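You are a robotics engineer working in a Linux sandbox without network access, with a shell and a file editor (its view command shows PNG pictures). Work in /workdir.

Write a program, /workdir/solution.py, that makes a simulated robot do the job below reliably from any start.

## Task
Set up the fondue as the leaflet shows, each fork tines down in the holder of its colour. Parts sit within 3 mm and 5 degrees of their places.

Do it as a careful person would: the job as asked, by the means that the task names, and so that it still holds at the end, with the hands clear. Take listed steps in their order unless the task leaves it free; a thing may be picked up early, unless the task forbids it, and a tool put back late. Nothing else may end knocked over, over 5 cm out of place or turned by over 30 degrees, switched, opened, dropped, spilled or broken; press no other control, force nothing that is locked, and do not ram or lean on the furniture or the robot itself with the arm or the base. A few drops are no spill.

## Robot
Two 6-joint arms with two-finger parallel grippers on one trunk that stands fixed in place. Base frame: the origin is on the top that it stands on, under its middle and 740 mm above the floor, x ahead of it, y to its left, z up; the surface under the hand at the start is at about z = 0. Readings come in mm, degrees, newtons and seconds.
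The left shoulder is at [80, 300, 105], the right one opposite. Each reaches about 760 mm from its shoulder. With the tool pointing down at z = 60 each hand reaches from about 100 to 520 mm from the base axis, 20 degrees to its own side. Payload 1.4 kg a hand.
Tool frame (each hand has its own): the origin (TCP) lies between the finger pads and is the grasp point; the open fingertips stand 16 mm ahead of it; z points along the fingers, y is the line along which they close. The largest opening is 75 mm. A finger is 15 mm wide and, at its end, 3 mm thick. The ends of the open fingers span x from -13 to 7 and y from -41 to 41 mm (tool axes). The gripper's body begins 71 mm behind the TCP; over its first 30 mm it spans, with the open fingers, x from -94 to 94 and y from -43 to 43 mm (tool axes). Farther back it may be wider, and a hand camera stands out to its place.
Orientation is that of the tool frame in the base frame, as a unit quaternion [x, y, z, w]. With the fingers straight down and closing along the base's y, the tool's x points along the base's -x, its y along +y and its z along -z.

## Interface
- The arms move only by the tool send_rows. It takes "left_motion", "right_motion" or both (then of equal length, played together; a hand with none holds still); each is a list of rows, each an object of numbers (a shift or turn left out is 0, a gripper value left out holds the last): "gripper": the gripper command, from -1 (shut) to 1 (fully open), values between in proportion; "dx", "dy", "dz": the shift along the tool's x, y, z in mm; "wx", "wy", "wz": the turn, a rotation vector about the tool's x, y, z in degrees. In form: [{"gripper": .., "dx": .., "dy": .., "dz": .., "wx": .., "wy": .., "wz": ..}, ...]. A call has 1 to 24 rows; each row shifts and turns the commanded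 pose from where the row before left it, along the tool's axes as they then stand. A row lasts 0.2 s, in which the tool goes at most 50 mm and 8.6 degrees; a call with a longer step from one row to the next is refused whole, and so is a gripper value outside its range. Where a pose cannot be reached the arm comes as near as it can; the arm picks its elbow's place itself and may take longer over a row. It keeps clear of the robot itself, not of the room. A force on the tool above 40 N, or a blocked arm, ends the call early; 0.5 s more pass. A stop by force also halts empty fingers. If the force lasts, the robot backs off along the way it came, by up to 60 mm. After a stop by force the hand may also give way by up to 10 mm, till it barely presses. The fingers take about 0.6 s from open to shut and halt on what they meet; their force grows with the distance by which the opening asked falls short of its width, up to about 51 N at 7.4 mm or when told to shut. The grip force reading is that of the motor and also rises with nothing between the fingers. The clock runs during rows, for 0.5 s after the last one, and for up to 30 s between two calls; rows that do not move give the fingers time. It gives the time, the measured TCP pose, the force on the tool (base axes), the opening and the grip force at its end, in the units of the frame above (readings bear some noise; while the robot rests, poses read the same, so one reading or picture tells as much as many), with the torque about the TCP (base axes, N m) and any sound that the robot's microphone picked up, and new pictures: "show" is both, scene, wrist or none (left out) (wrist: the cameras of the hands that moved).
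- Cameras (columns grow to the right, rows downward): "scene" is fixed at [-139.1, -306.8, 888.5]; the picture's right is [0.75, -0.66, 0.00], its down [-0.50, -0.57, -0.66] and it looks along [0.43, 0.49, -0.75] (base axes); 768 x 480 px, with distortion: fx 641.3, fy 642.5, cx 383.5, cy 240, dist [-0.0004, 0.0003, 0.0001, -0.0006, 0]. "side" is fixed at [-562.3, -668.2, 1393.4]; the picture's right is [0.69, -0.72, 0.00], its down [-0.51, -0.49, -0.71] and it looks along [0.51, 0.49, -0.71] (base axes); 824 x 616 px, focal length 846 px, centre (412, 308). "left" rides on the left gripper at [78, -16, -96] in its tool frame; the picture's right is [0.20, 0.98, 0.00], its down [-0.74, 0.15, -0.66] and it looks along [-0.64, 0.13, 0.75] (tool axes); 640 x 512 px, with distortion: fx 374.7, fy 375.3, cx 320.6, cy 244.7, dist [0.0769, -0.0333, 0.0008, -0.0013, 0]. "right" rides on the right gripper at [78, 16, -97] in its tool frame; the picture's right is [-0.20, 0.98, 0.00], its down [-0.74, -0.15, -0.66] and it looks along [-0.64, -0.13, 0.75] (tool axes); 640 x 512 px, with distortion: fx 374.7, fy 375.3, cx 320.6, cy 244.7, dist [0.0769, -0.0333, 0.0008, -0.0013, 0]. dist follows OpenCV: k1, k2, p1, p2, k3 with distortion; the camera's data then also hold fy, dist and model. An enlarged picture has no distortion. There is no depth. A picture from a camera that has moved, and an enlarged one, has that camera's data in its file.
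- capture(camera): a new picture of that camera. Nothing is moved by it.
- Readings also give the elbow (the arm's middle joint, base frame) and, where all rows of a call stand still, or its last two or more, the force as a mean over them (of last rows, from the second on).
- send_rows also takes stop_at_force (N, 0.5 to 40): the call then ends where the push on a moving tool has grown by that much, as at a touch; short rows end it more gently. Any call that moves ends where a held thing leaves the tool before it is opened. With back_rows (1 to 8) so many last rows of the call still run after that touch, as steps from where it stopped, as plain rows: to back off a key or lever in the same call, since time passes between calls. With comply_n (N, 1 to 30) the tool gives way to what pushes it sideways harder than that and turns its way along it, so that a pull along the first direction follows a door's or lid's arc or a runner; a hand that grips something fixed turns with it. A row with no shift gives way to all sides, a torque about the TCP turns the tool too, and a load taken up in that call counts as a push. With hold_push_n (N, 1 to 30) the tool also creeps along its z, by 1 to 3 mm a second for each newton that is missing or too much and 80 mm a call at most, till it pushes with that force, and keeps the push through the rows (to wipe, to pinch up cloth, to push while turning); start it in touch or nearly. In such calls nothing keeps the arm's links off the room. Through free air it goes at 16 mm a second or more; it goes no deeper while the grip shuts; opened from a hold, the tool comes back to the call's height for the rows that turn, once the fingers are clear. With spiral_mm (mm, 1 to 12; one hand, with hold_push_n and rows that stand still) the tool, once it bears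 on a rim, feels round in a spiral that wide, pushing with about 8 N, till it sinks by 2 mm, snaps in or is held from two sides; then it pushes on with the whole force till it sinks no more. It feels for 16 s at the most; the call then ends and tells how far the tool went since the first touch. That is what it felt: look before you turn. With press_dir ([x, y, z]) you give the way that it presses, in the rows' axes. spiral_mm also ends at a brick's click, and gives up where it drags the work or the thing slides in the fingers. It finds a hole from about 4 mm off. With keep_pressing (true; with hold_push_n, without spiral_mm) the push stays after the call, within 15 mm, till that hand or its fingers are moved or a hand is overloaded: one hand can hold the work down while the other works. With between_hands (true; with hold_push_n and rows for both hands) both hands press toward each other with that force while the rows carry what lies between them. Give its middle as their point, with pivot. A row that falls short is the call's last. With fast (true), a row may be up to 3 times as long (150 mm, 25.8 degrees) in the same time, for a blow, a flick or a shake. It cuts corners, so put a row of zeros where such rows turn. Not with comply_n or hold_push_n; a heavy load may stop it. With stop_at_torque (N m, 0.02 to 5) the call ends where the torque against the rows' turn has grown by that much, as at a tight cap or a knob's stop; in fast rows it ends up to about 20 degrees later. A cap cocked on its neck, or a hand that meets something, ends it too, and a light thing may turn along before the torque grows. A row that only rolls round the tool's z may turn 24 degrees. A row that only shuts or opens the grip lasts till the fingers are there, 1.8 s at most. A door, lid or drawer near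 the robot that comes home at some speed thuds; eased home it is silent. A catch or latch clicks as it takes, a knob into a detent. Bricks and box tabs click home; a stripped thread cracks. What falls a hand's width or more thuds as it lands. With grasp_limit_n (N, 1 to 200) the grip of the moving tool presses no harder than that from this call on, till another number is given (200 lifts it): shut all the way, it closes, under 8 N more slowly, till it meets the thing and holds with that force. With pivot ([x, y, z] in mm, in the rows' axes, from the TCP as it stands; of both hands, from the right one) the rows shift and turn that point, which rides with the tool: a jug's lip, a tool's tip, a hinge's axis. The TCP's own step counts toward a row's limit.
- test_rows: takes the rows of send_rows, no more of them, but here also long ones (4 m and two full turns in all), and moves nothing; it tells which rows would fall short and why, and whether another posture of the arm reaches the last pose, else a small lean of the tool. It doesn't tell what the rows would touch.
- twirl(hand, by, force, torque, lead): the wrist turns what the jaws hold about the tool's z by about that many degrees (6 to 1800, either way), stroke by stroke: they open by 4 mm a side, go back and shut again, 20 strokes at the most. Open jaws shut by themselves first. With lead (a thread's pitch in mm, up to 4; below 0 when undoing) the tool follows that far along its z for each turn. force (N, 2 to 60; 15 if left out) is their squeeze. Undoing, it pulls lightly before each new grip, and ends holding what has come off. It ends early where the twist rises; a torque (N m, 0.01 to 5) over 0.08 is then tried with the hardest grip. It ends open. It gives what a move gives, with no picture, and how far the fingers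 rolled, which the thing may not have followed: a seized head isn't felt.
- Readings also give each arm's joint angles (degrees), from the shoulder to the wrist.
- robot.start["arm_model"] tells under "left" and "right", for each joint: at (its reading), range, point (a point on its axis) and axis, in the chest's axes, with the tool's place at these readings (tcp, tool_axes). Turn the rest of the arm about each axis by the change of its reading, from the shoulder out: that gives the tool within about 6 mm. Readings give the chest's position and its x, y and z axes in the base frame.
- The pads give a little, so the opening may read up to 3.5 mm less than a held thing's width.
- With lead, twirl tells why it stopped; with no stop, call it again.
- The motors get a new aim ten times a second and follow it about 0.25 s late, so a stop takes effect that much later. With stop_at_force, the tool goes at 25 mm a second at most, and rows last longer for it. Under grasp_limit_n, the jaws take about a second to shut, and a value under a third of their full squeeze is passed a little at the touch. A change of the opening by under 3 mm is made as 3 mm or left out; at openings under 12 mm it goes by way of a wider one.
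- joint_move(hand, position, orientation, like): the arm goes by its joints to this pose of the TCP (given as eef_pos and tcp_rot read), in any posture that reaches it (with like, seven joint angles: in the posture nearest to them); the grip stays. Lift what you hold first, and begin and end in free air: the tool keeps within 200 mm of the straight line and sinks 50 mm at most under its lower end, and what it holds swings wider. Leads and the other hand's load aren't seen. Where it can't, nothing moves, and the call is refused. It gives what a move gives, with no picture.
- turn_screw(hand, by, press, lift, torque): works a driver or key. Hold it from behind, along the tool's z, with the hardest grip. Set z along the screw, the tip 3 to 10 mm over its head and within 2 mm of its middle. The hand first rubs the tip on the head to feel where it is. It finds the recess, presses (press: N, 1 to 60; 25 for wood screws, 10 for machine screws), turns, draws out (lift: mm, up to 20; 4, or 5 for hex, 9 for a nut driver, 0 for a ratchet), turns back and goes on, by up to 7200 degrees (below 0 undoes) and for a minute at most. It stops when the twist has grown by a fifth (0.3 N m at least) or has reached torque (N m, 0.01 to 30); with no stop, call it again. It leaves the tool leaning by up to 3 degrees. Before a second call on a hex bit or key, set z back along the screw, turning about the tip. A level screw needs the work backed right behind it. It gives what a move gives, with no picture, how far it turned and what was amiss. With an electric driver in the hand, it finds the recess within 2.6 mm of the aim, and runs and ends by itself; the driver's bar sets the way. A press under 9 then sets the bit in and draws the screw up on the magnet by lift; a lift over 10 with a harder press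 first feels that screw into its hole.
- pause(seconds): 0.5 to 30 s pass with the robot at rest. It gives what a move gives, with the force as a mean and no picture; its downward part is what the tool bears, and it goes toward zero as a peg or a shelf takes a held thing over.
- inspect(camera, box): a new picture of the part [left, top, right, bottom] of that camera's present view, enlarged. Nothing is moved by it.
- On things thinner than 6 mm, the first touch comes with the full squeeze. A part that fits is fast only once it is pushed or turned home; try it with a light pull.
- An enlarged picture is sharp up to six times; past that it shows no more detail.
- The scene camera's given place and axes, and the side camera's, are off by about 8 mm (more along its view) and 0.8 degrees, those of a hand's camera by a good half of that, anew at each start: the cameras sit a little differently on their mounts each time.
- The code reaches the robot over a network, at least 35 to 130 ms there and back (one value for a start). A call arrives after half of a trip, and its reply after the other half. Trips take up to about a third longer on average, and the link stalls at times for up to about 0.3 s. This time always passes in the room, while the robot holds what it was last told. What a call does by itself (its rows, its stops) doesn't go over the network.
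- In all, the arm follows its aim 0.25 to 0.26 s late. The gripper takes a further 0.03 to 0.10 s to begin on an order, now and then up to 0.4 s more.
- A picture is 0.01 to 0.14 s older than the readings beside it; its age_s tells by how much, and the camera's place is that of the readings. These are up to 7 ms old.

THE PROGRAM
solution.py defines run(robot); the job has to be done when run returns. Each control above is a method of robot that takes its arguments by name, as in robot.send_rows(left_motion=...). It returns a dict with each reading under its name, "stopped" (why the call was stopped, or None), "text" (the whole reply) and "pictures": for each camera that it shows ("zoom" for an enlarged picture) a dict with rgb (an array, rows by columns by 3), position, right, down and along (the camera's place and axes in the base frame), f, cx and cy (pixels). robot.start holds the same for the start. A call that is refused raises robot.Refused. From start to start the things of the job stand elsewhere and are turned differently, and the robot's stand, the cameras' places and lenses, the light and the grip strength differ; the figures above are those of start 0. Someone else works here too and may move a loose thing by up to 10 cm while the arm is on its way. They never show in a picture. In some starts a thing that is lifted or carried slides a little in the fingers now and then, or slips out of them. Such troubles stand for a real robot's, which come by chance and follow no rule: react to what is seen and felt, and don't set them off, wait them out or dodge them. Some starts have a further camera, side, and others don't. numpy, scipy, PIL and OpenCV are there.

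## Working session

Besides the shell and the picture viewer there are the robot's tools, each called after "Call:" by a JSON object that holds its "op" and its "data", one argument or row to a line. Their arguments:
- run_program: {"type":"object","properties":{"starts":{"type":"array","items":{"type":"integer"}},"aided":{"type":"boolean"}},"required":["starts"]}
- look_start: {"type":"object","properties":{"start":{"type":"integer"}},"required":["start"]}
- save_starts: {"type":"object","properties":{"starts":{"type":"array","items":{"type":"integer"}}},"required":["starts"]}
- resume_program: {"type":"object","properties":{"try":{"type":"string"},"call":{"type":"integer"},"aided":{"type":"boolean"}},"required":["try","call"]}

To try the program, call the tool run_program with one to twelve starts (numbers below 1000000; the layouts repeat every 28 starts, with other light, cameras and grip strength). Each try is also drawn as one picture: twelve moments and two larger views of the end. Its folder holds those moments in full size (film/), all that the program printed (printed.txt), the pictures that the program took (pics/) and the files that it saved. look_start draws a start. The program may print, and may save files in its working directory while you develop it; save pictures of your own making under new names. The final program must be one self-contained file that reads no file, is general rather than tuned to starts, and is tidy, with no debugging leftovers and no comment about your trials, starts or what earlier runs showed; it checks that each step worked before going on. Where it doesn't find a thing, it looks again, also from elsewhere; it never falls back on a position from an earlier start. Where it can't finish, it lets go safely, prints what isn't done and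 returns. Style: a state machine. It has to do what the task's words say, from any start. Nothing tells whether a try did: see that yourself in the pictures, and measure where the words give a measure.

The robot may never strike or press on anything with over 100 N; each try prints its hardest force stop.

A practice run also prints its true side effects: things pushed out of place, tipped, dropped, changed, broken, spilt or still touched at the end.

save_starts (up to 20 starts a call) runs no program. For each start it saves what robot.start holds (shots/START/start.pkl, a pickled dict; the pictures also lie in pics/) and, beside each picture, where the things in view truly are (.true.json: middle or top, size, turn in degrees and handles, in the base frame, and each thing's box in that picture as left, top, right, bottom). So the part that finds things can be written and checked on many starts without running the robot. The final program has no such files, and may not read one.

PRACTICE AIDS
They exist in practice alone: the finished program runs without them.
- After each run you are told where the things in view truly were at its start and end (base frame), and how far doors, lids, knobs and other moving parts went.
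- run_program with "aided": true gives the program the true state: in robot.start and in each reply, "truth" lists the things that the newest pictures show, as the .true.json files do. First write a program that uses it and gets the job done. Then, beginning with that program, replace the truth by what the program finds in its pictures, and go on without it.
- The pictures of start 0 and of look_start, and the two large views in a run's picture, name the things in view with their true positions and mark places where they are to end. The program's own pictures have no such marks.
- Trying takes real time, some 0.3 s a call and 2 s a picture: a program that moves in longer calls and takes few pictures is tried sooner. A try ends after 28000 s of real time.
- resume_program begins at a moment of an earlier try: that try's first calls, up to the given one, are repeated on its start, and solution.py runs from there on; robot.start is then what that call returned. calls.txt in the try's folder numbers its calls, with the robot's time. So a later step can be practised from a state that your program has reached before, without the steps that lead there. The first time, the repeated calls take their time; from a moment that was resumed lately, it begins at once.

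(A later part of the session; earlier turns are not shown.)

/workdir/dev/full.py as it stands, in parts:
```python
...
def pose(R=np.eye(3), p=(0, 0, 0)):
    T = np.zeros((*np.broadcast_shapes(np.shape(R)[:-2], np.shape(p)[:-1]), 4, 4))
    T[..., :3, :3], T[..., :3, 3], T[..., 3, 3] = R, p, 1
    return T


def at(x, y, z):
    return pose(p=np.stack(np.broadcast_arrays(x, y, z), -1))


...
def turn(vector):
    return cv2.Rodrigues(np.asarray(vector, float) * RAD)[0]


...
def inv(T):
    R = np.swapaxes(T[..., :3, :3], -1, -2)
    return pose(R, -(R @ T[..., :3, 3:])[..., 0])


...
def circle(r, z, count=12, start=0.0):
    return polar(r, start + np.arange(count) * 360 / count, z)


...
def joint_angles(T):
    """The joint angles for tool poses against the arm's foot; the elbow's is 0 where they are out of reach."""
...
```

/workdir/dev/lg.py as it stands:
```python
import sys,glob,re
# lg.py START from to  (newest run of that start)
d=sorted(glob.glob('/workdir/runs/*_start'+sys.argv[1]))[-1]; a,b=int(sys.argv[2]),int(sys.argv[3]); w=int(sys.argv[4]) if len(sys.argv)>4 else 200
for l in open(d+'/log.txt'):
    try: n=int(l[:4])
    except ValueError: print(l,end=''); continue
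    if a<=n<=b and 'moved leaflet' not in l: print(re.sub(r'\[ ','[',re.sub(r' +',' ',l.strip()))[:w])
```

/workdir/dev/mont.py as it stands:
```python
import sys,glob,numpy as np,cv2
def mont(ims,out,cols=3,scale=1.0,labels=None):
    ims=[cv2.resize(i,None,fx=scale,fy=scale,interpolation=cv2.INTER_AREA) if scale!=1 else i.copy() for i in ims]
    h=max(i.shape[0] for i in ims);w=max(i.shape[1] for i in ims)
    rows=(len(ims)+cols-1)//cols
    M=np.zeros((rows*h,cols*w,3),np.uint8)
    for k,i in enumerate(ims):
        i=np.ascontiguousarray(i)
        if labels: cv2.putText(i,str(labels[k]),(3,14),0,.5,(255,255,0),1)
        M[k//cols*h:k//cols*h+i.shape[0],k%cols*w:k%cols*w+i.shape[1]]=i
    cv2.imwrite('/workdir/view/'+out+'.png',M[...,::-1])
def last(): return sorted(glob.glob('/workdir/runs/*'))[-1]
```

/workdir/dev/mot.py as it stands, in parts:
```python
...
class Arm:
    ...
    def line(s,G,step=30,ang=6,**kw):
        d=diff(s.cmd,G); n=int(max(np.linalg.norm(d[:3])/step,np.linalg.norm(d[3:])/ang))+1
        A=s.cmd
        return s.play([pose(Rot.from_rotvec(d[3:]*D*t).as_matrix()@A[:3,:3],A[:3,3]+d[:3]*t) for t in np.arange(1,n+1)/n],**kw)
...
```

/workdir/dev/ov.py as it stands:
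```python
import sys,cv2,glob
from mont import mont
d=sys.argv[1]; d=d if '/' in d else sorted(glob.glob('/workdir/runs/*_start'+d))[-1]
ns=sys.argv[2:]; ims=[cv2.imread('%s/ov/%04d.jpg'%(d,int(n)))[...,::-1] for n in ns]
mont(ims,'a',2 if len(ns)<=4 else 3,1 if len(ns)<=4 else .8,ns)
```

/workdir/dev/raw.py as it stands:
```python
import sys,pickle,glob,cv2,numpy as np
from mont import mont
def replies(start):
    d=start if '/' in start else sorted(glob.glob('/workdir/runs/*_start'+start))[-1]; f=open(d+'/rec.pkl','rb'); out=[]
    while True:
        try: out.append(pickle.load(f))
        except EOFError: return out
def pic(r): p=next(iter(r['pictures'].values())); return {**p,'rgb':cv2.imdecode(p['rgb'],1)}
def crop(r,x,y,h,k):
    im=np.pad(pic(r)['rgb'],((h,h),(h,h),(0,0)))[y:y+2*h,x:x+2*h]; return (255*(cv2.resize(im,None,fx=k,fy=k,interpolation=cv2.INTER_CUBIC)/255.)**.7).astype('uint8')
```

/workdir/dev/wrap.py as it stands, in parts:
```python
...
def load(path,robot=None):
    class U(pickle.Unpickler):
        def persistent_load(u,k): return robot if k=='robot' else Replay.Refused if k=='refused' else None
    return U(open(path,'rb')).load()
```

```bash
cd /workdir/dev; python lg.py 57 385 525 200 | grep -v -E "settle|vague"
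```

```text
387 632 look l gap 27.8 blue 101/0.75 [-1.7 0.6 -0. 0.3 0.2 0.6]; !green 73/0.56; err [-14.2 -3.2 1. ] tilt 88.0/87
392 638 look l gap 27.8 blue 116/0.75 [-0.2 0.2 -0. 0.1 0. 0.1]; !green 75/0.75; err [-14.3 -3.1 1. ] tilt 88.1/87
395 641 look l gap 27.8 blue 126/0.77 [-0.7 0.9 -0.2 0.2 0.1 0.3]; err [-14.3 -3. 0.9] tilt 88.1/87
400 646 grasped True gap 9.9
402 649 look l gap 9.9 !blue 64/0.50 [1.6 -0.3 0.8 0.9 -0. 0.1]; err [-15.3 -3.2 1.5] tilt 88.2/87
403 650 look l gap 9.9 !blue 68/0.54 [8.8 -0.2 -22.1 -9. 0.2 -3.1]; err [-15.1 -3.3 1.5] tilt 88.1/87
403 650 SETBACK pick Setback the blue fork is not in the hand as it should be
403 650 RECOVER blue fork
405 653 PLACE blue fork
405 653 put left blue fork at [251.7 431.4 14.8] q [-9.3 -38.4 151.1 37.6 -72.1 -57.8]
409 670 look l gap 9.9 blue 65/0.75 [0.1 4.8 -1. 1.5 -0.5 0. ]; err [-12.8 1.3 -0.1] tilt 0.6/1
412 683 look r gap 9.9 slate 256/0.88; blue 46/0.93 [-0.3 -1. 0.3 0.2 0.1 -0.2]; err [-13.8 0.2 -0.2] tilt 0.9/1; serr [-12.9 -1.5 0.5]
415 686 look l gap 9.9 blue 67/0.63 [0.8 0.2 0.7 -0.3 0.1 -0.3]; err [-12.3 -0.8 0.8] tilt 1.1/0
416 688 look r gap 9.9 slate 259/0.86; blue 45/0.87 [-0.4 -2.2 -0.4 -0.8 0.1 1.4]; err [-12.6 -1.7 0.4] tilt 1.2/0; serr [-13. -1.4 0.5]
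421 692 look l gap 9.9 !blue 65/0.62 [-1. -3.3 0.4 -1.7 0.8 -0.3]; err [-13.3 -1.9 0.5] tilt 0.2/1
422 694 look r gap 9.9 slate 257/0.85; blue 46/0.96 [0.4 -0. -0.8 -0.3 -0.2 0.3]; err [-13.1 -1.5 -0.2] tilt 0.6/1; serr [-13.1 -1.2 0.5]
426 697 look l gap 9.9 blue 68/0.66 [-1.1 2.5 0.1 0.6 0.6 0.1]; err [-13.3 -1.4 -0.7] tilt 1.0/1
427 699 look r gap 9.9 slate 256/0.87; blue 47/0.89 [0.2 0.9 -0.1 0.5 -0.1 -0.3]; err [-13.3 -1.1 -0.9] tilt 1.1/2; serr [-13.1 -1.1 0.5]
432 703 look l gap 9.9 blue 69/0.70 [-0.9 -6.2 0.7 -2. 0.6 -0.1]; err [-14.2 -0.4 -0. ] tilt 0.5/1
433 705 look r gap 9.9 slate 257/0.88; blue 46/0.74 [-0.1 -0.3 -0.1 -0.1 -0. -0.1]; err [-14.2 -0.6 -0.1] tilt 0.5/1; serr [-13.1 -1. 0.5]
440 713 look l gap 9.9 slate 73/0.79; blue 58/0.81 [-0.4 -3.2 0.7 -0.4 0.4 -0.1]; err [-12.8 -0.3 0.8] tilt 0.6/0; serr [-13.1 -1.1 0.5]
441 715 look r gap 9.9 slate 251/0.87; blue 35/0.86 [-0.2 -1.3 -0.6 -0.3 -0. 0.6]; err [-13.1 -1.2 0.1] tilt 0.9/0; serr [-13.1 -1. 0.5]
442 716 release: off goal [1.4 -1.9 -0.2 -0.7 -0.4 -0. ] TRUE [-0.2 1.3 0. ] tilt 0
445 721 look l gap 23.9 slate 93/0.83; blue 70/0.70 [-1.1 -0.2 0.2 1.8 0.6 -0.1]; err [-12.7 1.3 0.8] tilt 0.3/2; serr [-13.1 -1. 0.5]
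448 732 look l gap 23.9 slate 210/0.90; blue 35/0.83 [-0.4 -0.5 -1.5 1.7 -0.2 -1.3]; !green 45/0.51; err [-13.4 -1.3 -0.7] tilt 1.5/2; serr [-13.1 -0.9 0.5]
451 745 look l gap 23.9 slate 127/0.93; blue 56/0.91 [0.2 0.9 0.2 0.3 -0.1 -4.8]; err [-13.4 -0.9 -0.6] tilt 1.8/2; serr [-13.1 -0.9 0.5]
453 751 look l gap 23.9 slate 228/0.88; blue 73/0.68 [-0.4 0.3 0.3 0.7 0. 0.1]; err [-13.5 -1.3 -0.5] tilt 1.6/2; serr [-13. -1.1 0.5]
453 751 MISFIT blue fork 0.69 [0.4 -1.8 -0.9 1.6 0.5 -45. ] abs [0.1 1.8 -0.9] TRUE [0.6 4.2 0. ] tilt 2
453 751 PICK yellow fork
455 762 grasp left yellow fork across tilt 16 at [360.6 167.7 29. ] q [-37.8 20.9 106.9 52.4 -15.5 52.3]
460 777 look l gap 28.1 yello 86/0.65 [0.2 -0.5 -0. 0.2 -0. -0. ]; !green 86/0.62; !white 72/0.61; err [-12.3 -1.4 0.5] tilt 87.3/87
464 782 look l gap 28.1 yello 116/0.70 [-2.8 0.7 -0.1 0.1 0. 1.4]; !white 76/0.62; err [-12.3 -1.3 0.5] tilt 87.4/87
469 786 look l gap 28.1 yello 126/0.76 [-3.4 -0. -0.1 -0. 0. 1.5]; !white 84/0.65; err [-12.3 -1.3 0.5] tilt 87.4/87
474 791 moved yellow fondue fork [376.0, 199.0, 15.0] -> [380.0, 199.0, 15.0] tilt 87 yaw 0.0
474 791 grasped True gap 10.4
476 794 look l gap 10.4 !yello 69/0.58 [1.4 0.2 -0.8 -0.2 -0. 0.6]; err [-16.3 -1.4 0.8] tilt 87.5/87
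477 796 look l gap 10.4 !yello 74/0.54 [11.1 -2. -29.3 -13.9 0.2 -4.4]; err [-16.3 -1.4 0.8] tilt 87.5/87
477 796 SETBACK pick Setback the yellow fork is not in the hand as it should be
477 796 RECOVER yellow fork
479 798 PLACE yellow fork
479 798 put left yellow fork at [262. 395.2 14.9] q [-19.8 -50.5 156.4 33.6 -69.8 -47.2]
483 812 look l gap 10.4 yello 84/0.82 [-11.8 -17.5 -0.9 -6.4 3.1 0.9]; err [-18.7 -12.3 -0.4] tilt 7.7/0
486 824 look r gap 9.9 slate 202/0.85; !yello 50/0.58 [0.3 0.2 0.4 -1.2 0.7 0. ]; err [-19. -11.7 -0.6] tilt 7.6/0; serr [-12.9 -0.8 0.5]
491 829 look l gap 10.1 yello 85/0.68 [-0.3 -1.6 -0.2 -0.5 0.1 -0. ]; err [-17.6 -11.9 -2.1] tilt 0.4/7
492 831 look r gap 9.9 slate 202/0.85; yello 48/0.62 [3.3 6.6 2.2 1.4 -0.8 1.5]; err [-15.5 -7.6 0. ] tilt 1.9/7; serr [-13. -0.9 0.5]
496 834 look l gap 10.1 !yello 70/0.63 [-0.2 1.2 -0. 0.2 -0.1 -0.1]; err [-15.3 -7.5 -0.6] tilt 0.6/6
497 836 look r gap 9.9 slate 202/0.85; yello 47/0.72 [4. 5.4 0.6 2.1 -1.5 0.5]; err [-13.7 -5.1 0.8] tilt 2.9/6; serr [-13. -1. 0.5]
502 840 look l gap 9.9 yello 63/0.65 [-1.7 0.2 1.1 0.3 0. -0.4]; err [-15.2 -4.6 1.9] tilt 1.9/3
503 842 look r gap 9.9 slate 202/0.86; yello 45/0.64 [1.9 4. 0.3 1.8 -0.9 -1. ]; err [-14.2 -3.5 2.1] tilt 0.8/3; serr [-13. -1. 0.5]
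508 846 look l gap 9.9 yello 64/0.72 [-0.6 -1.5 0.7 -1.5 0.4 -0.6]; err [-14.6 -4. 1.6] tilt 1.7/2
509 848 look r gap 9.9 slate 202/0.85; yello 45/0.64 [1.1 2.3 -0.2 1.2 -0.6 -0.3]; err [-14.3 -3.5 1.5] tilt 0.4/2; serr [-13. -1.1 0.5]
519 859 look l gap 9.9 !pot 52/0.21; !splas 99/0.22; !lid 70/0.16; !blue 66/0.68; !yello 66/0.71 [-1.7 0.5 -0.3 -0.4 0.8 0.1]; err [-5.1 -2.9 -8.3] tilt 13.0/11
520 861 look r gap 9.9 slate 197/0.82; !yello 46/0.61 [-2. -3.5 -0.6 -1.8 1.1 -0.4]; err [-4.8 -3.1 -8.3] tilt 13.1/11; serr [-13. -1.1 0.5]
521 862 look l gap 9.9 !pot 51/0.22; !splas 99/0.20; !lid 69/0.17; !blue 66/0.67; !yello 90/0.33 [-22. 11.8 -5. 3. 9.2 4.2]; err [-4.9 -3.1 -8.4] tilt 13.2/11
522 864 look r gap 9.9 slate 197/0.83; yello 44/0.89 [-10.1 -7.7 2.3 -3.3 5. -0.8]; err [-8.3 -6.3 -4.7] tilt 7.8/11; serr [-13. -1.1 0.5]
522 864 SETBACK place Setback the yellow fork does not go down
522 864 RECOVER yellow fork
525 869 SET_DOWN yellow fork
525 869 SETBACK set_down Setback no free spot for the yellow fork
525 869 RECOVER yellow fork
```

```bash
cd /workdir/dev; python ov.py 57 469 476 483 492
```

```text
(no output)
```

View /workdir/view/a.png

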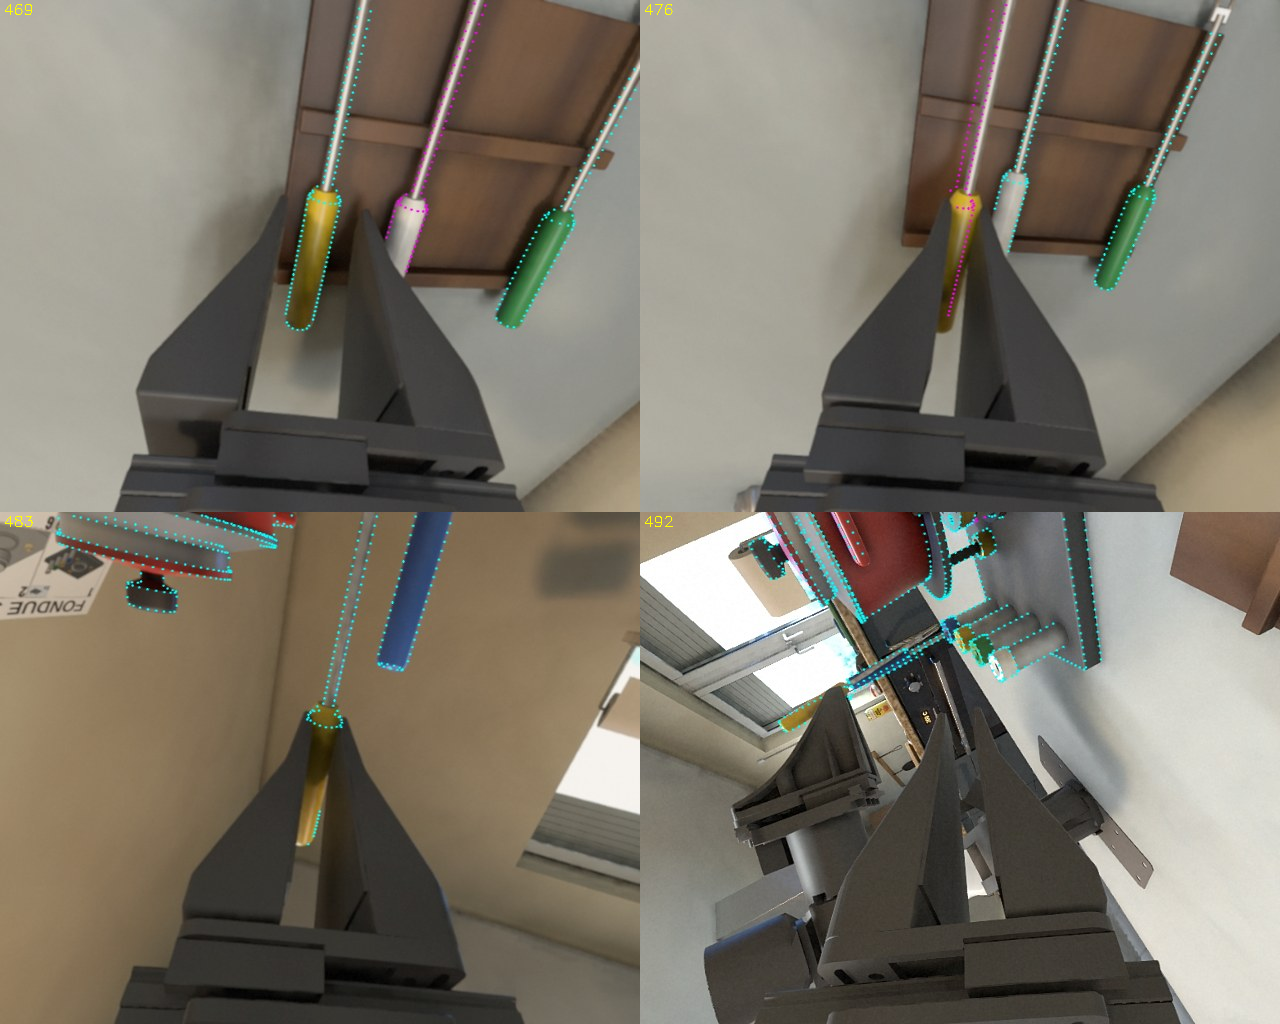

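```bash
cd /workdir/dev; python lg.py 57 380 403 170 | grep -E "settle|grasp"; python lg.py 57 453 476 170 | grep -E "settle|grasp|moved"; for s in 44 46 51 53 57 59 60 61 63 66; do echo == $s; grep -E "moved .* fork" ../runs/012_start$s/log.txt | cut -c1-120 | head -12; done
```

```text
383 619 grasp left blue fork across tilt 16 at [431.5 165.7 29.2] q [-32. 33.2 88.8 57.1 -15.8 57.8]
391 636 settle l 4 err [0.2 1.1 1.7 0.1 -0.2 -0.1] trim [3. 3.8 1.8 0.7 -0.8 -0.2] F [6.3 -4. 0.5]
394 640 settle l 2 err [0.2 -0.8 -0.6 0.3 0.1 -0.1] trim [3.1 3.5 -0.3 0.9 -0.7 -0.3] F [-0.7 -0.9 2.6]
399 644 settle l 4 err [-0.5 0.8 -0.2 -0.1 0.1 0.3] trim [1.6 2.3 -0.9 0.6 -0.6 -0. ] F [0.2 -0.2 2. ]
400 646 grasped True gap 9.9
455 762 grasp left yellow fork across tilt 16 at [360.6 167.7 29. ] q [-37.8 20.9 106.9 52.4 -15.5 52.3]
463 780 settle l 3 err [0.2 0.1 0.7 0.4 0. -0.3] trim [0.7 3.7 -3. 0.4 0. -0. ] F [-4.7 2.9 -0.8]
468 785 settle l 4 err [-0.1 0.9 1.2 -0.1 0.1 0.1] trim [-0.5 3.3 -1.6 0.6 0.1 -0.4] F [-3. 3.7 -0.7]
473 790 settle l 4 err [-2.5 -0.5 -0.9 -0. 0.3 -0.3] trim [-1.2 3.1 -2.6 0.3 0.4 -0.3] F [-5.3 3.9 -0.7]
474 791 moved yellow fondue fork [376.0, 199.0, 15.0] -> [380.0, 199.0, 15.0] tilt 87 yaw 0.0
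474 791 grasped True gap 10.4
== 44
 606   988    moved green fondue fork [441.0, 30.0, 15.0] -> [443.0, 31.0, 15.0] tilt 87 yaw 36.0
== 46
 663  1043    moved blue fondue fork [410.0, 323.0, 92.0] -> [413.0, 318.0, 93.0] tilt 4 yaw 164.0
 671  1054    moved blue fondue fork [413.0, 318.0, 93.0] -> [412.0, 316.0, 93.0] tilt 4 yaw 164.0
 913  1468    moved green fondue fork [335.0, 331.0, 93.0] -> [337.0, 329.0, 93.0] tilt 2 yaw -76.0
== 51
 638   960    moved white fondue fork [362.0, 4.0, 15.0] -> [364.0, 4.0, 15.0] tilt 87 yaw 4.0
 670  1004    moved blue fondue fork [341.0, 145.0, 93.0] -> [343.0, 143.0, 92.0] tilt 4 yaw -126.0
 672  1007    moved blue fondue fork [343.0, 142.0, 92.0] -> [344.0, 142.0, 92.0] tilt 6 yaw -129.0
 674  1008    moved blue fondue fork [343.0, 143.0, 92.0] -> [342.0, 144.0, 92.0] tilt 3 yaw -129.0
 675  1010    moved blue fondue fork [342.0, 144.0, 92.0] -> [344.0, 143.0, 92.0] tilt 5 yaw -129.0
 681  1019    moved blue fondue fork [344.0, 144.0, 92.0] -> [343.0, 141.0, 92.0] tilt 5 yaw -129.0
 729  1093    moved blue fondue fork [343.0, 141.0, 92.0] -> [340.0, 140.0, 92.0] tilt 5 yaw -144.0
 729  1093    moved yellow fondue fork [366.0, 125.0, 93.0] -> [361.0, 125.0, 93.0] tilt 174 yaw -133.0
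 731  1102    moved yellow fondue fork [360.0, 125.0, 93.0] -> [396.0, 32.0, 14.0] tilt 96 yaw -176.0
 731  1102    moved white fondue fork [364.0, 4.0, 15.0] -> [362.0, 4.0, 15.0] tilt 87 yaw 7.0
 946  1452    moved green fondue fork [415.0, 146.0, 93.0] -> [415.0, 150.0, 92.0] tilt 4 yaw 171.0
== 53
== 57
 474   791    moved yellow fondue fork [376.0, 199.0, 15.0] -> [380.0, 199.0, 15.0] tilt 87 yaw 0.0
== 59
 717  1193    moved blue fondue fork [394.0, 144.0, 92.0] -> [393.0, 142.0, 92.0] tilt 5 yaw -103.0
 726  1204    moved blue fondue fork [393.0, 143.0, 92.0] -> [385.0, 145.0, 92.0] tilt 5 yaw -109.0
 729  1213    moved blue fondue fork [385.0, 144.0, 92.0] -> [390.0, 140.0, 92.0] tilt 5 yaw -165.0
== 60
 654  1021    moved blue fondue fork [392.0, 144.0, 93.0] -> [394.0, 143.0, 92.0] tilt 5 yaw -130.0
 655  1022    moved blue fondue fork [394.0, 143.0, 92.0] -> [391.0, 144.0, 93.0] tilt 2 yaw -132.0
 657  1025    moved blue fondue fork [392.0, 145.0, 93.0] -> [394.0, 145.0, 93.0] tilt 4 yaw -142.0
 665  1035    moved blue fondue fork [395.0, 145.0, 92.0] -> [393.0, 142.0, 92.0] tilt 4 yaw -145.0
== 61
 465   755    moved blue fondue fork [365.0, 128.0, 93.0] -> [363.0, 129.0, 93.0] tilt 1 yaw -142.0
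 492   791    moved blue fondue fork [360.0, 128.0, 93.0] -> [360.0, 125.0, 93.0] tilt 4 yaw -153.0
 635  1043    moved white fondue fork [351.0, 241.0, 93.0] -> [352.0, 243.0, 93.0] tilt 4 yaw 43.0
== 63
 539   798    moved yellow fondue fork [323.0, -34.0, 15.0] -> [325.0, -34.0, 15.0] tilt 87 yaw 12.0
 595   886    moved green fondue fork [429.0, -11.0, 15.0] -> [432.0, -10.0, 17.0] tilt 87 yaw 12.0
 623   932    moved green fondue fork [269.0, 158.0, 93.0] -> [271.0, 157.0, 93.0] tilt 4 yaw -154.0
== 66
 458   813    moved blue fondue fork [435.0, 395.0, 92.0] -> [436.0, 398.0, 93.0] tilt 4 yaw 92.0
```

```bash
cd /workdir/dev; cat j1.py; cat s3.py | head -70; python - <<'E'
from raw import *
r=replies('57'); print(r[463]['text']); print(r[463]['call']); print(r[463].keys())
E
```

```text
from raw import *
from full import *
np.set_printoptions(precision=2,suppress=True,linewidth=220,sign=' ',floatmode='fixed')
def series(R,name):
    side=1 if name=='left' else -1; foot=at(60,300*side,104.8)
    rp=lambda r:pose(Rotation.from_quat(r[name+'_tcp_rot']).as_matrix(),r[name+'_eef_pos'])
    C=rp(R[0]); out=[]
    for n,r in enumerate(R):
        rows=r.get('call',{}).get(name+'_motion') or []
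        for w in rows: d=np.array([w[k] for k in('dx','dy','dz','wx','wy','wz')]); C=C@pose(turn(d[3:]),d[:3])
        if r.get('stopped'): C=rp(r)
        out.append((n,r['time_s'],len(rows),joint_angles(inv(foot)@C),joint_angles(inv(foot)@rp(r)),C,rp(r)))
    return out
if __name__=='__main__':
    R=replies(sys.argv[1]); S=series(R,sys.argv[2]); a,b=int(sys.argv[3]),int(sys.argv[4])
    for p,s in zip(S[a-1:b],S[a:b+1]): print(s[0],'%.1f'%(s[1]-p[1]),s[2],'dc',s[3]-p[3],'dq',s[4]-p[4],'lag',s[3]-s[4],'dp',(s[6]-p[6])[:3,3].round(1))
import pickle,numpy as np
from full import *
from mont import mont
np.set_printoptions(precision=1,suppress=True,linewidth=200)
R=pickle.load(open('/workdir/dev/s1.pkl','rb'))
for r in R:
    if 203<=r['n']<=210 or 257<=r['n']<=267:
        A,B=link_poses(r['qc'])[6],link_poses(r['q'])[6]; d=change(A,B)
        print(r['n'],r['arm'][0],r['rows'],r['held'][:3],'cmd',A[:3,3],'read',B[:3,3],'d',d,'F',np.array(r['F']),r['gap'])
ims=[]
for j in range(6):
    im=np.full((360,400,3),255,np.uint8); S=(90,90,90,60,60,60)[j]
    P=lambda x,y:(int(200+x*S),int(180-y*S))
    for k in(-2,-1,0,1,2): cv2.line(im,P(k,-9),P(k,9),(200,200,200)); cv2.line(im,P(-9,k),P(9,k),(200,200,200))
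    cv2.line(im,P(-9,-9),P(9,9),(200,200,200))
    for a,b in zip(R,R[1:]):
        if a['arm']==b['arm'] and b['rows']<=4 and b['w']<1.6 and a['w']<1.6 and (b['arm']=='right' or b['n']<265):
            still=np.abs(a['qc']-b['qc']).max()<1e-6
            cv2.circle(im,P(b['qc'][j]-a['q'][j],b['q'][j]-a['q'][j]),2,(255,0,0) if still else (0,0,255) if b['arm']=='left' else (0,150,0),-1)
    ims.append(im)
mont(ims,'a',3)
time_s: 780.5
left_eef_pos: [374.1, 157.9, 43.7]
left_tcp_rot: [0.723, 0.678, 0.132, 0.012]
left_force: [-4.7, 2.9, -0.8]
left_torque: [-0.09, 0.04, 0.04]
left_finger_gap: 28.1
left_gripper_force: 0.0
left_joint angles: [37.4, 19.2, 0.0, 104.0, 52.8, 104.8, -56.7]
left_elbow: [144.7, 235.0, 354.0]
right_eef_pos: [296.7, -342.2, 327.6]
right_tcp_rot: [0.087, 0.909, -0.035, 0.405]
right_force: [1.1, -0.6, 0.5]
right_torque: [-0.02, -0.04, 0.11]
right_finger_gap: 9.9
right_gripper_force: 0.0
right_joint angles: [-10.1, -24.5, 0.0, 84.0, 72.5, 90.3, 0.7]
right_elbow: [-27.8, -283.9, 345.1]
left joints allow a turn about the tool's z of: [60.0, -180.0]
chest position: [-0.0, 0.0, 105.0]
chest axes: [[1.0, 0.0, 0.0], [0.0, 1.0, 0.0], [0.0, 0.0, 1.0]]
{'left_motion': [{'dx': 2.707736406552698, 'dy': 0.9287447623765388, 'dz': 0.9036423972926855, 'wx': 0.03536572315034492, 'wy': 0.2461736491101964, 'wz': -0.1536404617330224}], 'stop_at_force': 18}
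dict_keys(['stopped', 'text', 'time_s', 'left_eef_pos', 'left_tcp_rot', 'left_force', 'left_torque', 'left_finger_gap', 'left_gripper_force', 'left_joint angles', 'left_elbow', 'right_eef_pos', 'right_tcp_rot', 'right_force', 'right_torque', 'right_finger_gap', 'right_gripper_force', 'right_joint angles', 'right_elbow', "left joints allow a turn about the tool's z of", 'chest position', 'chest axes', 'truth', 'pictures', 'call'])
```

```bash
cd /workdir/dev; cat > j2.py <<'E'
"""collects per-call joint data of all runs into j2.pkl"""
from j1 import *
import glob
out={}
for d in sorted(glob.glob('/workdir/runs/012_start*')):
    R=[{k:v for k,v in r.items() if k!='pictures'} for r in replies(d)]
    for name in('left','right'):
        side=1 if name=='left' else -1; foot=at(60,300*side,104.8)
        rp=lambda r:pose(Rotation.from_quat(r[name+'_tcp_rot']).as_matrix(),r[name+'_eef_pos'])
        C=rp(R[0]); L=[]
        for n,r in enumerate(R):
            rows=r.get('call',{}).get(name+'_motion') or []; cs=[]
            for w in rows: x=np.array([w[k] for k in('dx','dy','dz','wx','wy','wz')]); C=C@pose(turn(x[3:]),x[:3]); cs.append(joint_angles(inv(foot)@C))
            if r.get('stopped'): C=rp(r)
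            L.append(dict(n=n,t=r['time_s'],cs=np.array(cs),c=joint_angles(inv(foot)@C),q=joint_angles(inv(foot)@rp(r)),ja=np.array(r[name+'_joint angles']),gap=r[name+'_finger_gap'],gf=r[name+'_gripper_force'],F=np.array(r[name+'_force']),M=np.array(r[name+'_torque']),slow='stop_at_force' in r.get('call',{})))
        out[d[-2:],name]=L
pickle.dump(out,open('j2.pkl','wb'))
E
time python j2.py; python j1.py 57 left 455 475
```

```text
455 3.9 0 dc [ 0.00  0.00  0.00  0.00  0.00  0.00] dq [ 0.07  0.01  0.07 -0.04  0.10  0.08] lag [-0.23  0.28 -0.43  0.35  0.49  0.16] dp [ 0.00  0.00 -0.10]
456 1.2 3 dc [ 0.00  0.00  0.00  0.00  0.00  0.00] dq [-0.13  0.21 -0.07  0.07  0.00  0.05] lag [-0.10  0.07 -0.36  0.28  0.48  0.11] dp [ 0.40 -0.20 -0.30]
457 5.7 24 dc [-50.46   1.08 -22.04  -1.33 -21.12  50.90] dq [-50.45   0.68 -21.74  -1.89 -19.88  49.64] lag [-0.11  0.47 -0.66  0.84 -0.75  1.37] dp [ 81.50 -91.50  51.70]
458 5.5 24 dc [-51.49  22.94   0.84 -12.38 -19.31  69.24] dq [-51.69  23.08   0.32 -11.36 -19.06  69.05] lag [ 0.09  0.33 -0.14 -0.18 -0.99  1.57] dp [  67.40 -134.50 -104.50]
459 2.3 9 dc [-17.37   8.03   0.29  -6.48  -6.88  20.48] dq [-17.19   8.07  -0.06  -6.44  -6.87  21.30] lag [-0.08  0.28  0.21 -0.22 -1.01  0.74] dp [ 13.60 -82.50 -32.70]
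460 1.0 2 dc [ 0.00  0.00  0.00  0.00  0.00  0.00] dq [-0.05 -0.04  0.09 -0.20 -0.10  0.22] lag [-0.03  0.33  0.12 -0.02 -0.91  0.52] dp [ 0.50 -0.30  0.00]
461 1.6 3 dc [-0.17  1.20  2.38 -3.76 -0.11 -0.14] dq [-0.38  1.45  2.03 -3.27 -0.50 -0.06] lag [ 0.17  0.07  0.47 -0.51 -0.52  0.44] dp [  0.70  -1.70 -16.10]
462 0.8 1 dc [ 0.20  0.10  0.64 -0.61 -0.17  0.20] dq [ 0.16  0.08  0.81 -0.80 -0.01 -0.02] lag [ 0.21  0.10  0.30 -0.32 -0.67  0.66] dp [-0.60  1.70 -3.80]
463 0.8 1 dc [ 0.41  0.03  0.06 -0.04 -0.16  0.23] dq [ 0.46 -0.05  0.25 -0.28  0.02  0.15] lag [ 0.16  0.18  0.12 -0.08 -0.85  0.74] dp [ 1.10  2.60 -0.80]
464 1.0 2 dc [ 0.00  0.00  0.00  0.00  0.00  0.00] dq [ 0.02  0.04 -0.03 -0.02  0.00  0.02] lag [ 0.14  0.14  0.14 -0.07 -0.85  0.72] dp [ 0.20  0.00 -0.10]
465 1.5 3 dc [ 0.00  1.14  1.63 -2.73 -0.05 -0.04] dq [ 0.05  1.19  1.10 -2.07 -0.04  0.02] lag [ 0.09  0.09  0.67 -0.72 -0.87  0.65] dp [  0.80  -0.10 -11.20]
466 0.8 1 dc [-0.18  0.03  0.24 -0.23 -0.17 -0.00] dq [-0.24  0.06  0.52 -0.60 -0.35 -0.06] lag [ 0.15  0.06  0.40 -0.35 -0.69  0.71] dp [-0.60 -0.20 -2.00]
467 0.8 1 dc [-0.46 -0.01 -0.11  0.18  0.01 -0.05] dq [-0.36  0.15 -0.02 -0.10 -0.12 -0.03] lag [ 0.05 -0.10  0.31 -0.08 -0.57  0.70] dp [-0.50 -1.90 -0.60]
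468 0.8 1 dc [ 0.03 -0.13 -0.08  0.22  0.07  0.03] dq [-0.13  0.01 -0.06  0.07 -0.02 -0.05] lag [ 0.21 -0.23  0.29  0.08 -0.48  0.78] dp [-0.30 -0.70  0.20]
469 1.0 2 dc [ 0.00  0.00  0.00  0.00  0.00  0.00] dq [-0.00  0.02 -0.05  0.03 -0.00 -0.00] lag [ 0.21 -0.25  0.34  0.04 -0.48  0.78] dp [ 0.10 -0.10  0.10]
470 1.1 1 dc [ 0.10  0.15  0.30 -0.42  0.08  0.04] dq [ 0.10 -0.02  0.12 -0.13  0.01  0.10] lag [ 0.21 -0.09  0.52 -0.25 -0.41  0.72] dp [ 0.20  0.60 -0.40]
471 0.7 1 dc [ 0.24  0.03  0.23 -0.23  0.08  0.09] dq [ 0.12 -0.08  0.57 -0.40 -0.01  0.11] lag [ 0.33  0.02  0.19 -0.07 -0.32  0.70] dp [-0.80  1.60 -1.80]
472 0.8 1 dc [ 0.24  0.03 -0.22  0.10  0.08  0.02] dq [ 0.15  0.18 -0.17  0.11 -0.02 -0.19] lag [ 0.42 -0.12  0.14 -0.08 -0.22  0.91] dp [ 0.50  0.70 -0.30]
473 0.8 1 dc [ 0.01  0.08 -0.23  0.09  0.09 -0.07] dq [ 0.27  0.13 -0.57  0.04 -0.03  0.08] lag [ 0.15 -0.17  0.49 -0.03 -0.09  0.77] dp [ 3.10 -0.20  1.60]
474 1.6 4 dc [ 0.00  0.00  0.00  0.00  0.00  0.00] dq [ 0.06  0.01 -0.04  0.01  0.00  0.06] lag [ 0.10 -0.18  0.53 -0.04 -0.09  0.71] dp [ 0.30  0.20  0.10]
475 2.0 7 dc [ 0.12 -2.66 -5.42  7.95 -0.25  0.05] dq [ 0.16 -2.34 -5.13  7.52 -0.02  0.23] lag [ 0.06 -0.50  0.23  0.38 -0.33  0.52] dp [  0.70   0.80  34.80]
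real	0m12.370s
user	0m11.430s
sys	0m1.022s
```

```bash
cd /workdir/dev; cat > j3.py <<'E'
import pickle,numpy as np,cv2
from mont import mont
D=pickle.load(open('j2.pkl','rb'))
ims=[]
for j in range(6):
    im=np.full((420,420,3),255,np.uint8); S=(130,130,130,90,90,90)[j]
    P=lambda x,y:(int(210+x*S),int(210-y*S))
    for k in(-2,-1,0,1,2): cv2.line(im,P(k,-9),P(k,9),(200,200,200)); cv2.line(im,P(-9,k),P(9,k),(200,200,200))
    cv2.line(im,P(-9,-9),P(9,9),(200,200,200))
    for key,L in D.items():
      if key[1]=='left' and key[0] in('57','63','44'):
        for a,b in zip(L,L[1:]):
            if 0<len(b['cs'])<=3 and b['gf']<5 and a['gf']<5:
                dc=b['c']-a['c']
                if np.abs(dc).max()>5: continue
                still=np.abs(dc).max()<1e-6
                cv2.circle(im,P(b['c'][j]-a['q'][j],b['q'][j]-a['q'][j]),1,(255,0,0) if still else (0,0,255) if dc[j]>0 else (0,150,0),-1)
    ims.append(im)
mont(ims,'a',3)
E
python j3.py
```

```text
(no output)
```

View /workdir/view/a.png

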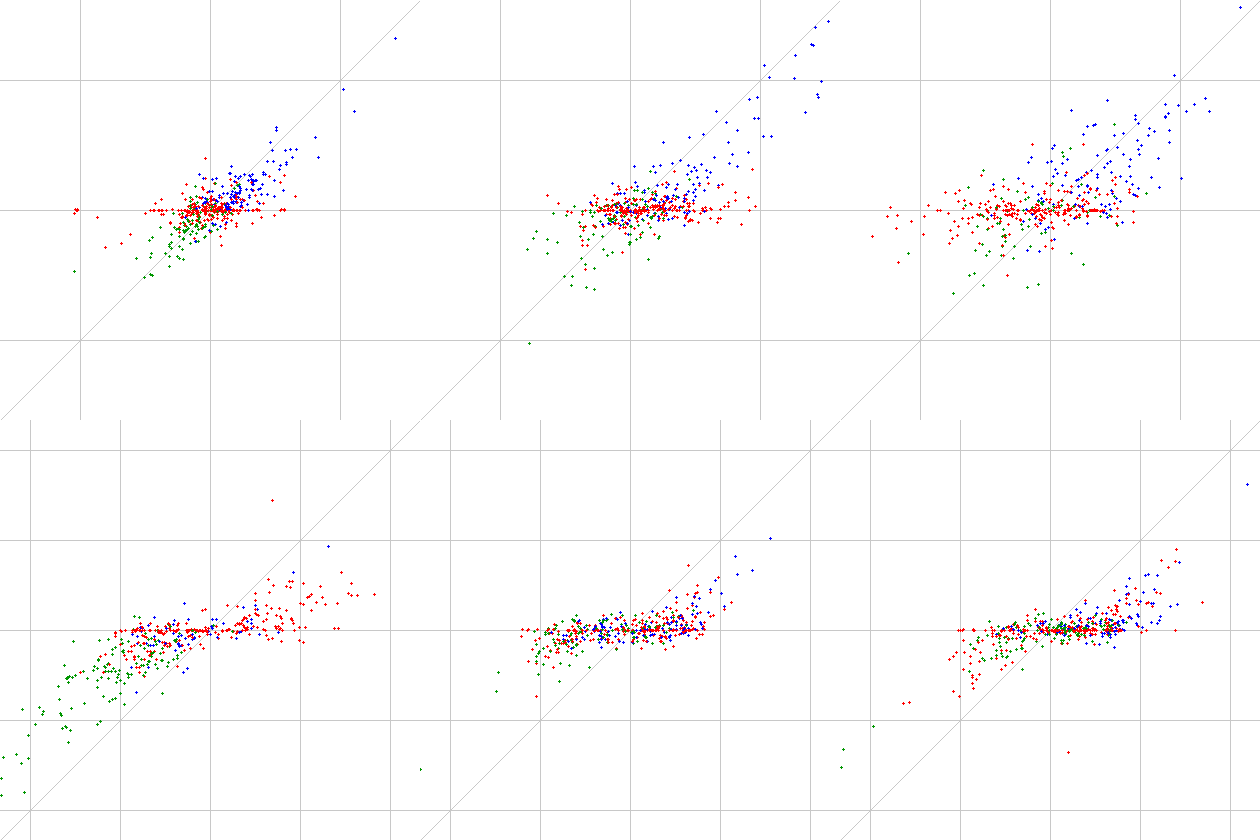

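```bash
cd /workdir/dev; cat > j4.py <<'E'
import pickle,numpy as np
np.set_printoptions(precision=2,suppress=True,linewidth=220,sign=' ',floatmode='fixed')
D=pickle.load(open('j2.pkl','rb'))
def data(sel):
    X=[];Y=[]
    for key,L in D.items():
        for z,a,b in zip(L,L[1:],L[2:]):
            dc=b['c']-a['c']
            if len(b['cs']) and b['gf']<5 and a['gf']<5 and sel(b,dc) and np.abs(a['c']-a['q']).max()<1.6 and np.abs(b['c']-b['q']).max()<1.6:
                X.append(np.r_[dc,a['c']-a['q'],a['q']-z['q'],1]); Y.append(b['q']-a['q'])
    return np.array(X),np.array(Y)
for name,sel in(('still',lambda b,dc:np.abs(dc).max()<1e-6),('small',lambda b,dc:1e-6<np.abs(dc).max()<1),('mid',lambda b,dc:1<np.abs(dc).max()<5)):
    X,Y=data(sel); X[:,12:18]=np.tanh(X[:,12:18]/.3); B=np.linalg.lstsq(X,Y,rcond=1e-6)[0]; R=Y-X@B
    print(name,len(X),'sd dq',Y.std(0),'res',R.std(0)); print(B.T); print(np.corrcoef(R.T))
E
python j4.py
```

```text
still 1634 sd dq [ 0.08  0.09  0.14  0.20  0.15  0.19] res [ 0.08  0.09  0.13  0.15  0.12  0.14]
[[ 0.00 -0.00  0.00 -0.00 -0.00 -0.00  0.05  0.02  0.01  0.00  0.02 -0.00  0.02 -0.01 -0.00  0.00 -0.02 -0.00  0.00]
 [ 0.00  0.00  0.00 -0.00 -0.00  0.00  0.01  0.07  0.02  0.02 -0.01 -0.01  0.00  0.02 -0.00 -0.01  0.00  0.01 -0.00]
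 [ 0.00  0.00 -0.00  0.00  0.00  0.00 -0.02 -0.00  0.03 -0.04  0.01  0.02 -0.00 -0.00  0.03  0.01 -0.00 -0.01 -0.01]
 [ 0.00  0.00  0.00 -0.00  0.00  0.00  0.03  0.01  0.05  0.14 -0.03 -0.01 -0.01 -0.00 -0.05  0.06  0.01 -0.00  0.03]
 [ 0.00 -0.00  0.00 -0.00 -0.00 -0.00 -0.02  0.01 -0.00 -0.01  0.11  0.01  0.02 -0.01 -0.01  0.02  0.04 -0.00 -0.00]
 [ 0.00  0.00 -0.00  0.00  0.00  0.00 -0.12  0.01  0.00 -0.01  0.03  0.14  0.02 -0.01 -0.01  0.01 -0.02  0.12 -0.01]]
[[ 1.00  0.03 -0.02  0.04  0.61  0.25]
 [ 0.03  1.00 -0.81  0.52  0.09  0.00]
 [-0.02 -0.81  1.00 -0.66 -0.07  0.01]
 [ 0.04  0.52 -0.66  1.00  0.09 -0.09]
 [ 0.61  0.09 -0.07  0.09  1.00  0.31]
 [ 0.25  0.00  0.01 -0.09  0.31  1.00]]
small 896 sd dq [ 0.21  0.22  0.40  0.32  0.19  0.19] res [ 0.10  0.13  0.24  0.20  0.13  0.13]
[[ 0.85  0.03  0.03  0.02 -0.00 -0.01  0.19 -0.01 -0.00  0.01  0.04 -0.00  0.01 -0.00 -0.00 -0.02 -0.05 -0.00 -0.01]
 [-0.01  0.78 -0.01  0.03 -0.03  0.06  0.01  0.16  0.04  0.05 -0.01 -0.02 -0.01  0.04 -0.00 -0.06  0.01  0.02  0.01]
 [ 0.02 -0.10  0.89 -0.00  0.01 -0.03 -0.05  0.10  0.25 -0.06  0.01  0.01  0.01 -0.00  0.04  0.05 -0.01  0.01 -0.02]
 [-0.01  0.13  0.10  0.68  0.05 -0.03  0.03  0.02  0.01  0.22 -0.01 -0.00  0.00 -0.06 -0.05  0.03  0.02 -0.02  0.01]
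 [-0.02  0.04  0.04  0.03  0.57 -0.00  0.04 -0.01  0.00  0.02  0.15  0.02  0.02 -0.00 -0.02 -0.05 -0.04 -0.03 -0.02]
 [ 0.03  0.01  0.03  0.04 -0.03  0.55 -0.08 -0.03 -0.02 -0.02  0.06  0.15  0.03 -0.01 -0.02 -0.01 -0.05  0.00 -0.00]]
[[ 1.00  0.03  0.00 -0.02  0.61  0.28]
 [ 0.03  1.00 -0.65  0.48  0.05  0.04]
 [ 0.00 -0.65  1.00 -0.68 -0.01 -0.01]
 [-0.02  0.48 -0.68  1.00 -0.00  0.02]
 [ 0.61  0.05 -0.01 -0.00  1.00  0.27]
 [ 0.28  0.04 -0.01  0.02  0.27  1.00]]
mid 327 sd dq [ 0.69  0.86  1.61  1.57  0.58  1.10] res [ 0.12  0.19  0.27  0.30  0.18  0.19]
[[ 1.01  0.03  0.02  0.02 -0.02 -0.02  0.28 -0.04 -0.04 -0.04  0.02 -0.00 -0.01  0.01 -0.02  0.02 -0.03  0.00  0.00]
 [ 0.03  0.93  0.05  0.06 -0.00  0.03 -0.01  0.41  0.09  0.04  0.05 -0.01  0.00  0.03  0.02 -0.00 -0.07 -0.00 -0.01]
 [-0.02 -0.03  0.90 -0.05 -0.02 -0.03  0.03  0.19  0.44 -0.07 -0.07 -0.02 -0.03  0.01 -0.02  0.03  0.09  0.00 -0.05]
 [ 0.09 -0.07  0.01  0.84 -0.06  0.06 -0.07  0.04  0.17  0.62  0.03  0.00  0.02  0.03 -0.06 -0.06 -0.03  0.02  0.11]
 [ 0.03  0.03 -0.01  0.01  0.85 -0.05  0.08 -0.06 -0.09 -0.10  0.20 -0.02 -0.02  0.04  0.02  0.07 -0.07  0.05  0.01]
 [-0.11 -0.05  0.00 -0.01 -0.07  0.91  0.09  0.15  0.12 -0.02 -0.01  0.21  0.04  0.01 -0.01 -0.00 -0.02 -0.01 -0.05]]
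[[ 1.00  0.02  0.02  0.00  0.45  0.28]
 [ 0.02  1.00 -0.57  0.37  0.08 -0.02]
 [ 0.02 -0.57  1.00 -0.71  0.06 -0.01]
 [ 0.00  0.37 -0.71  1.00 -0.04  0.03]
 [ 0.45  0.08  0.06 -0.04  1.00  0.23]
 [ 0.28 -0.02 -0.01  0.03  0.23  1.00]]
```

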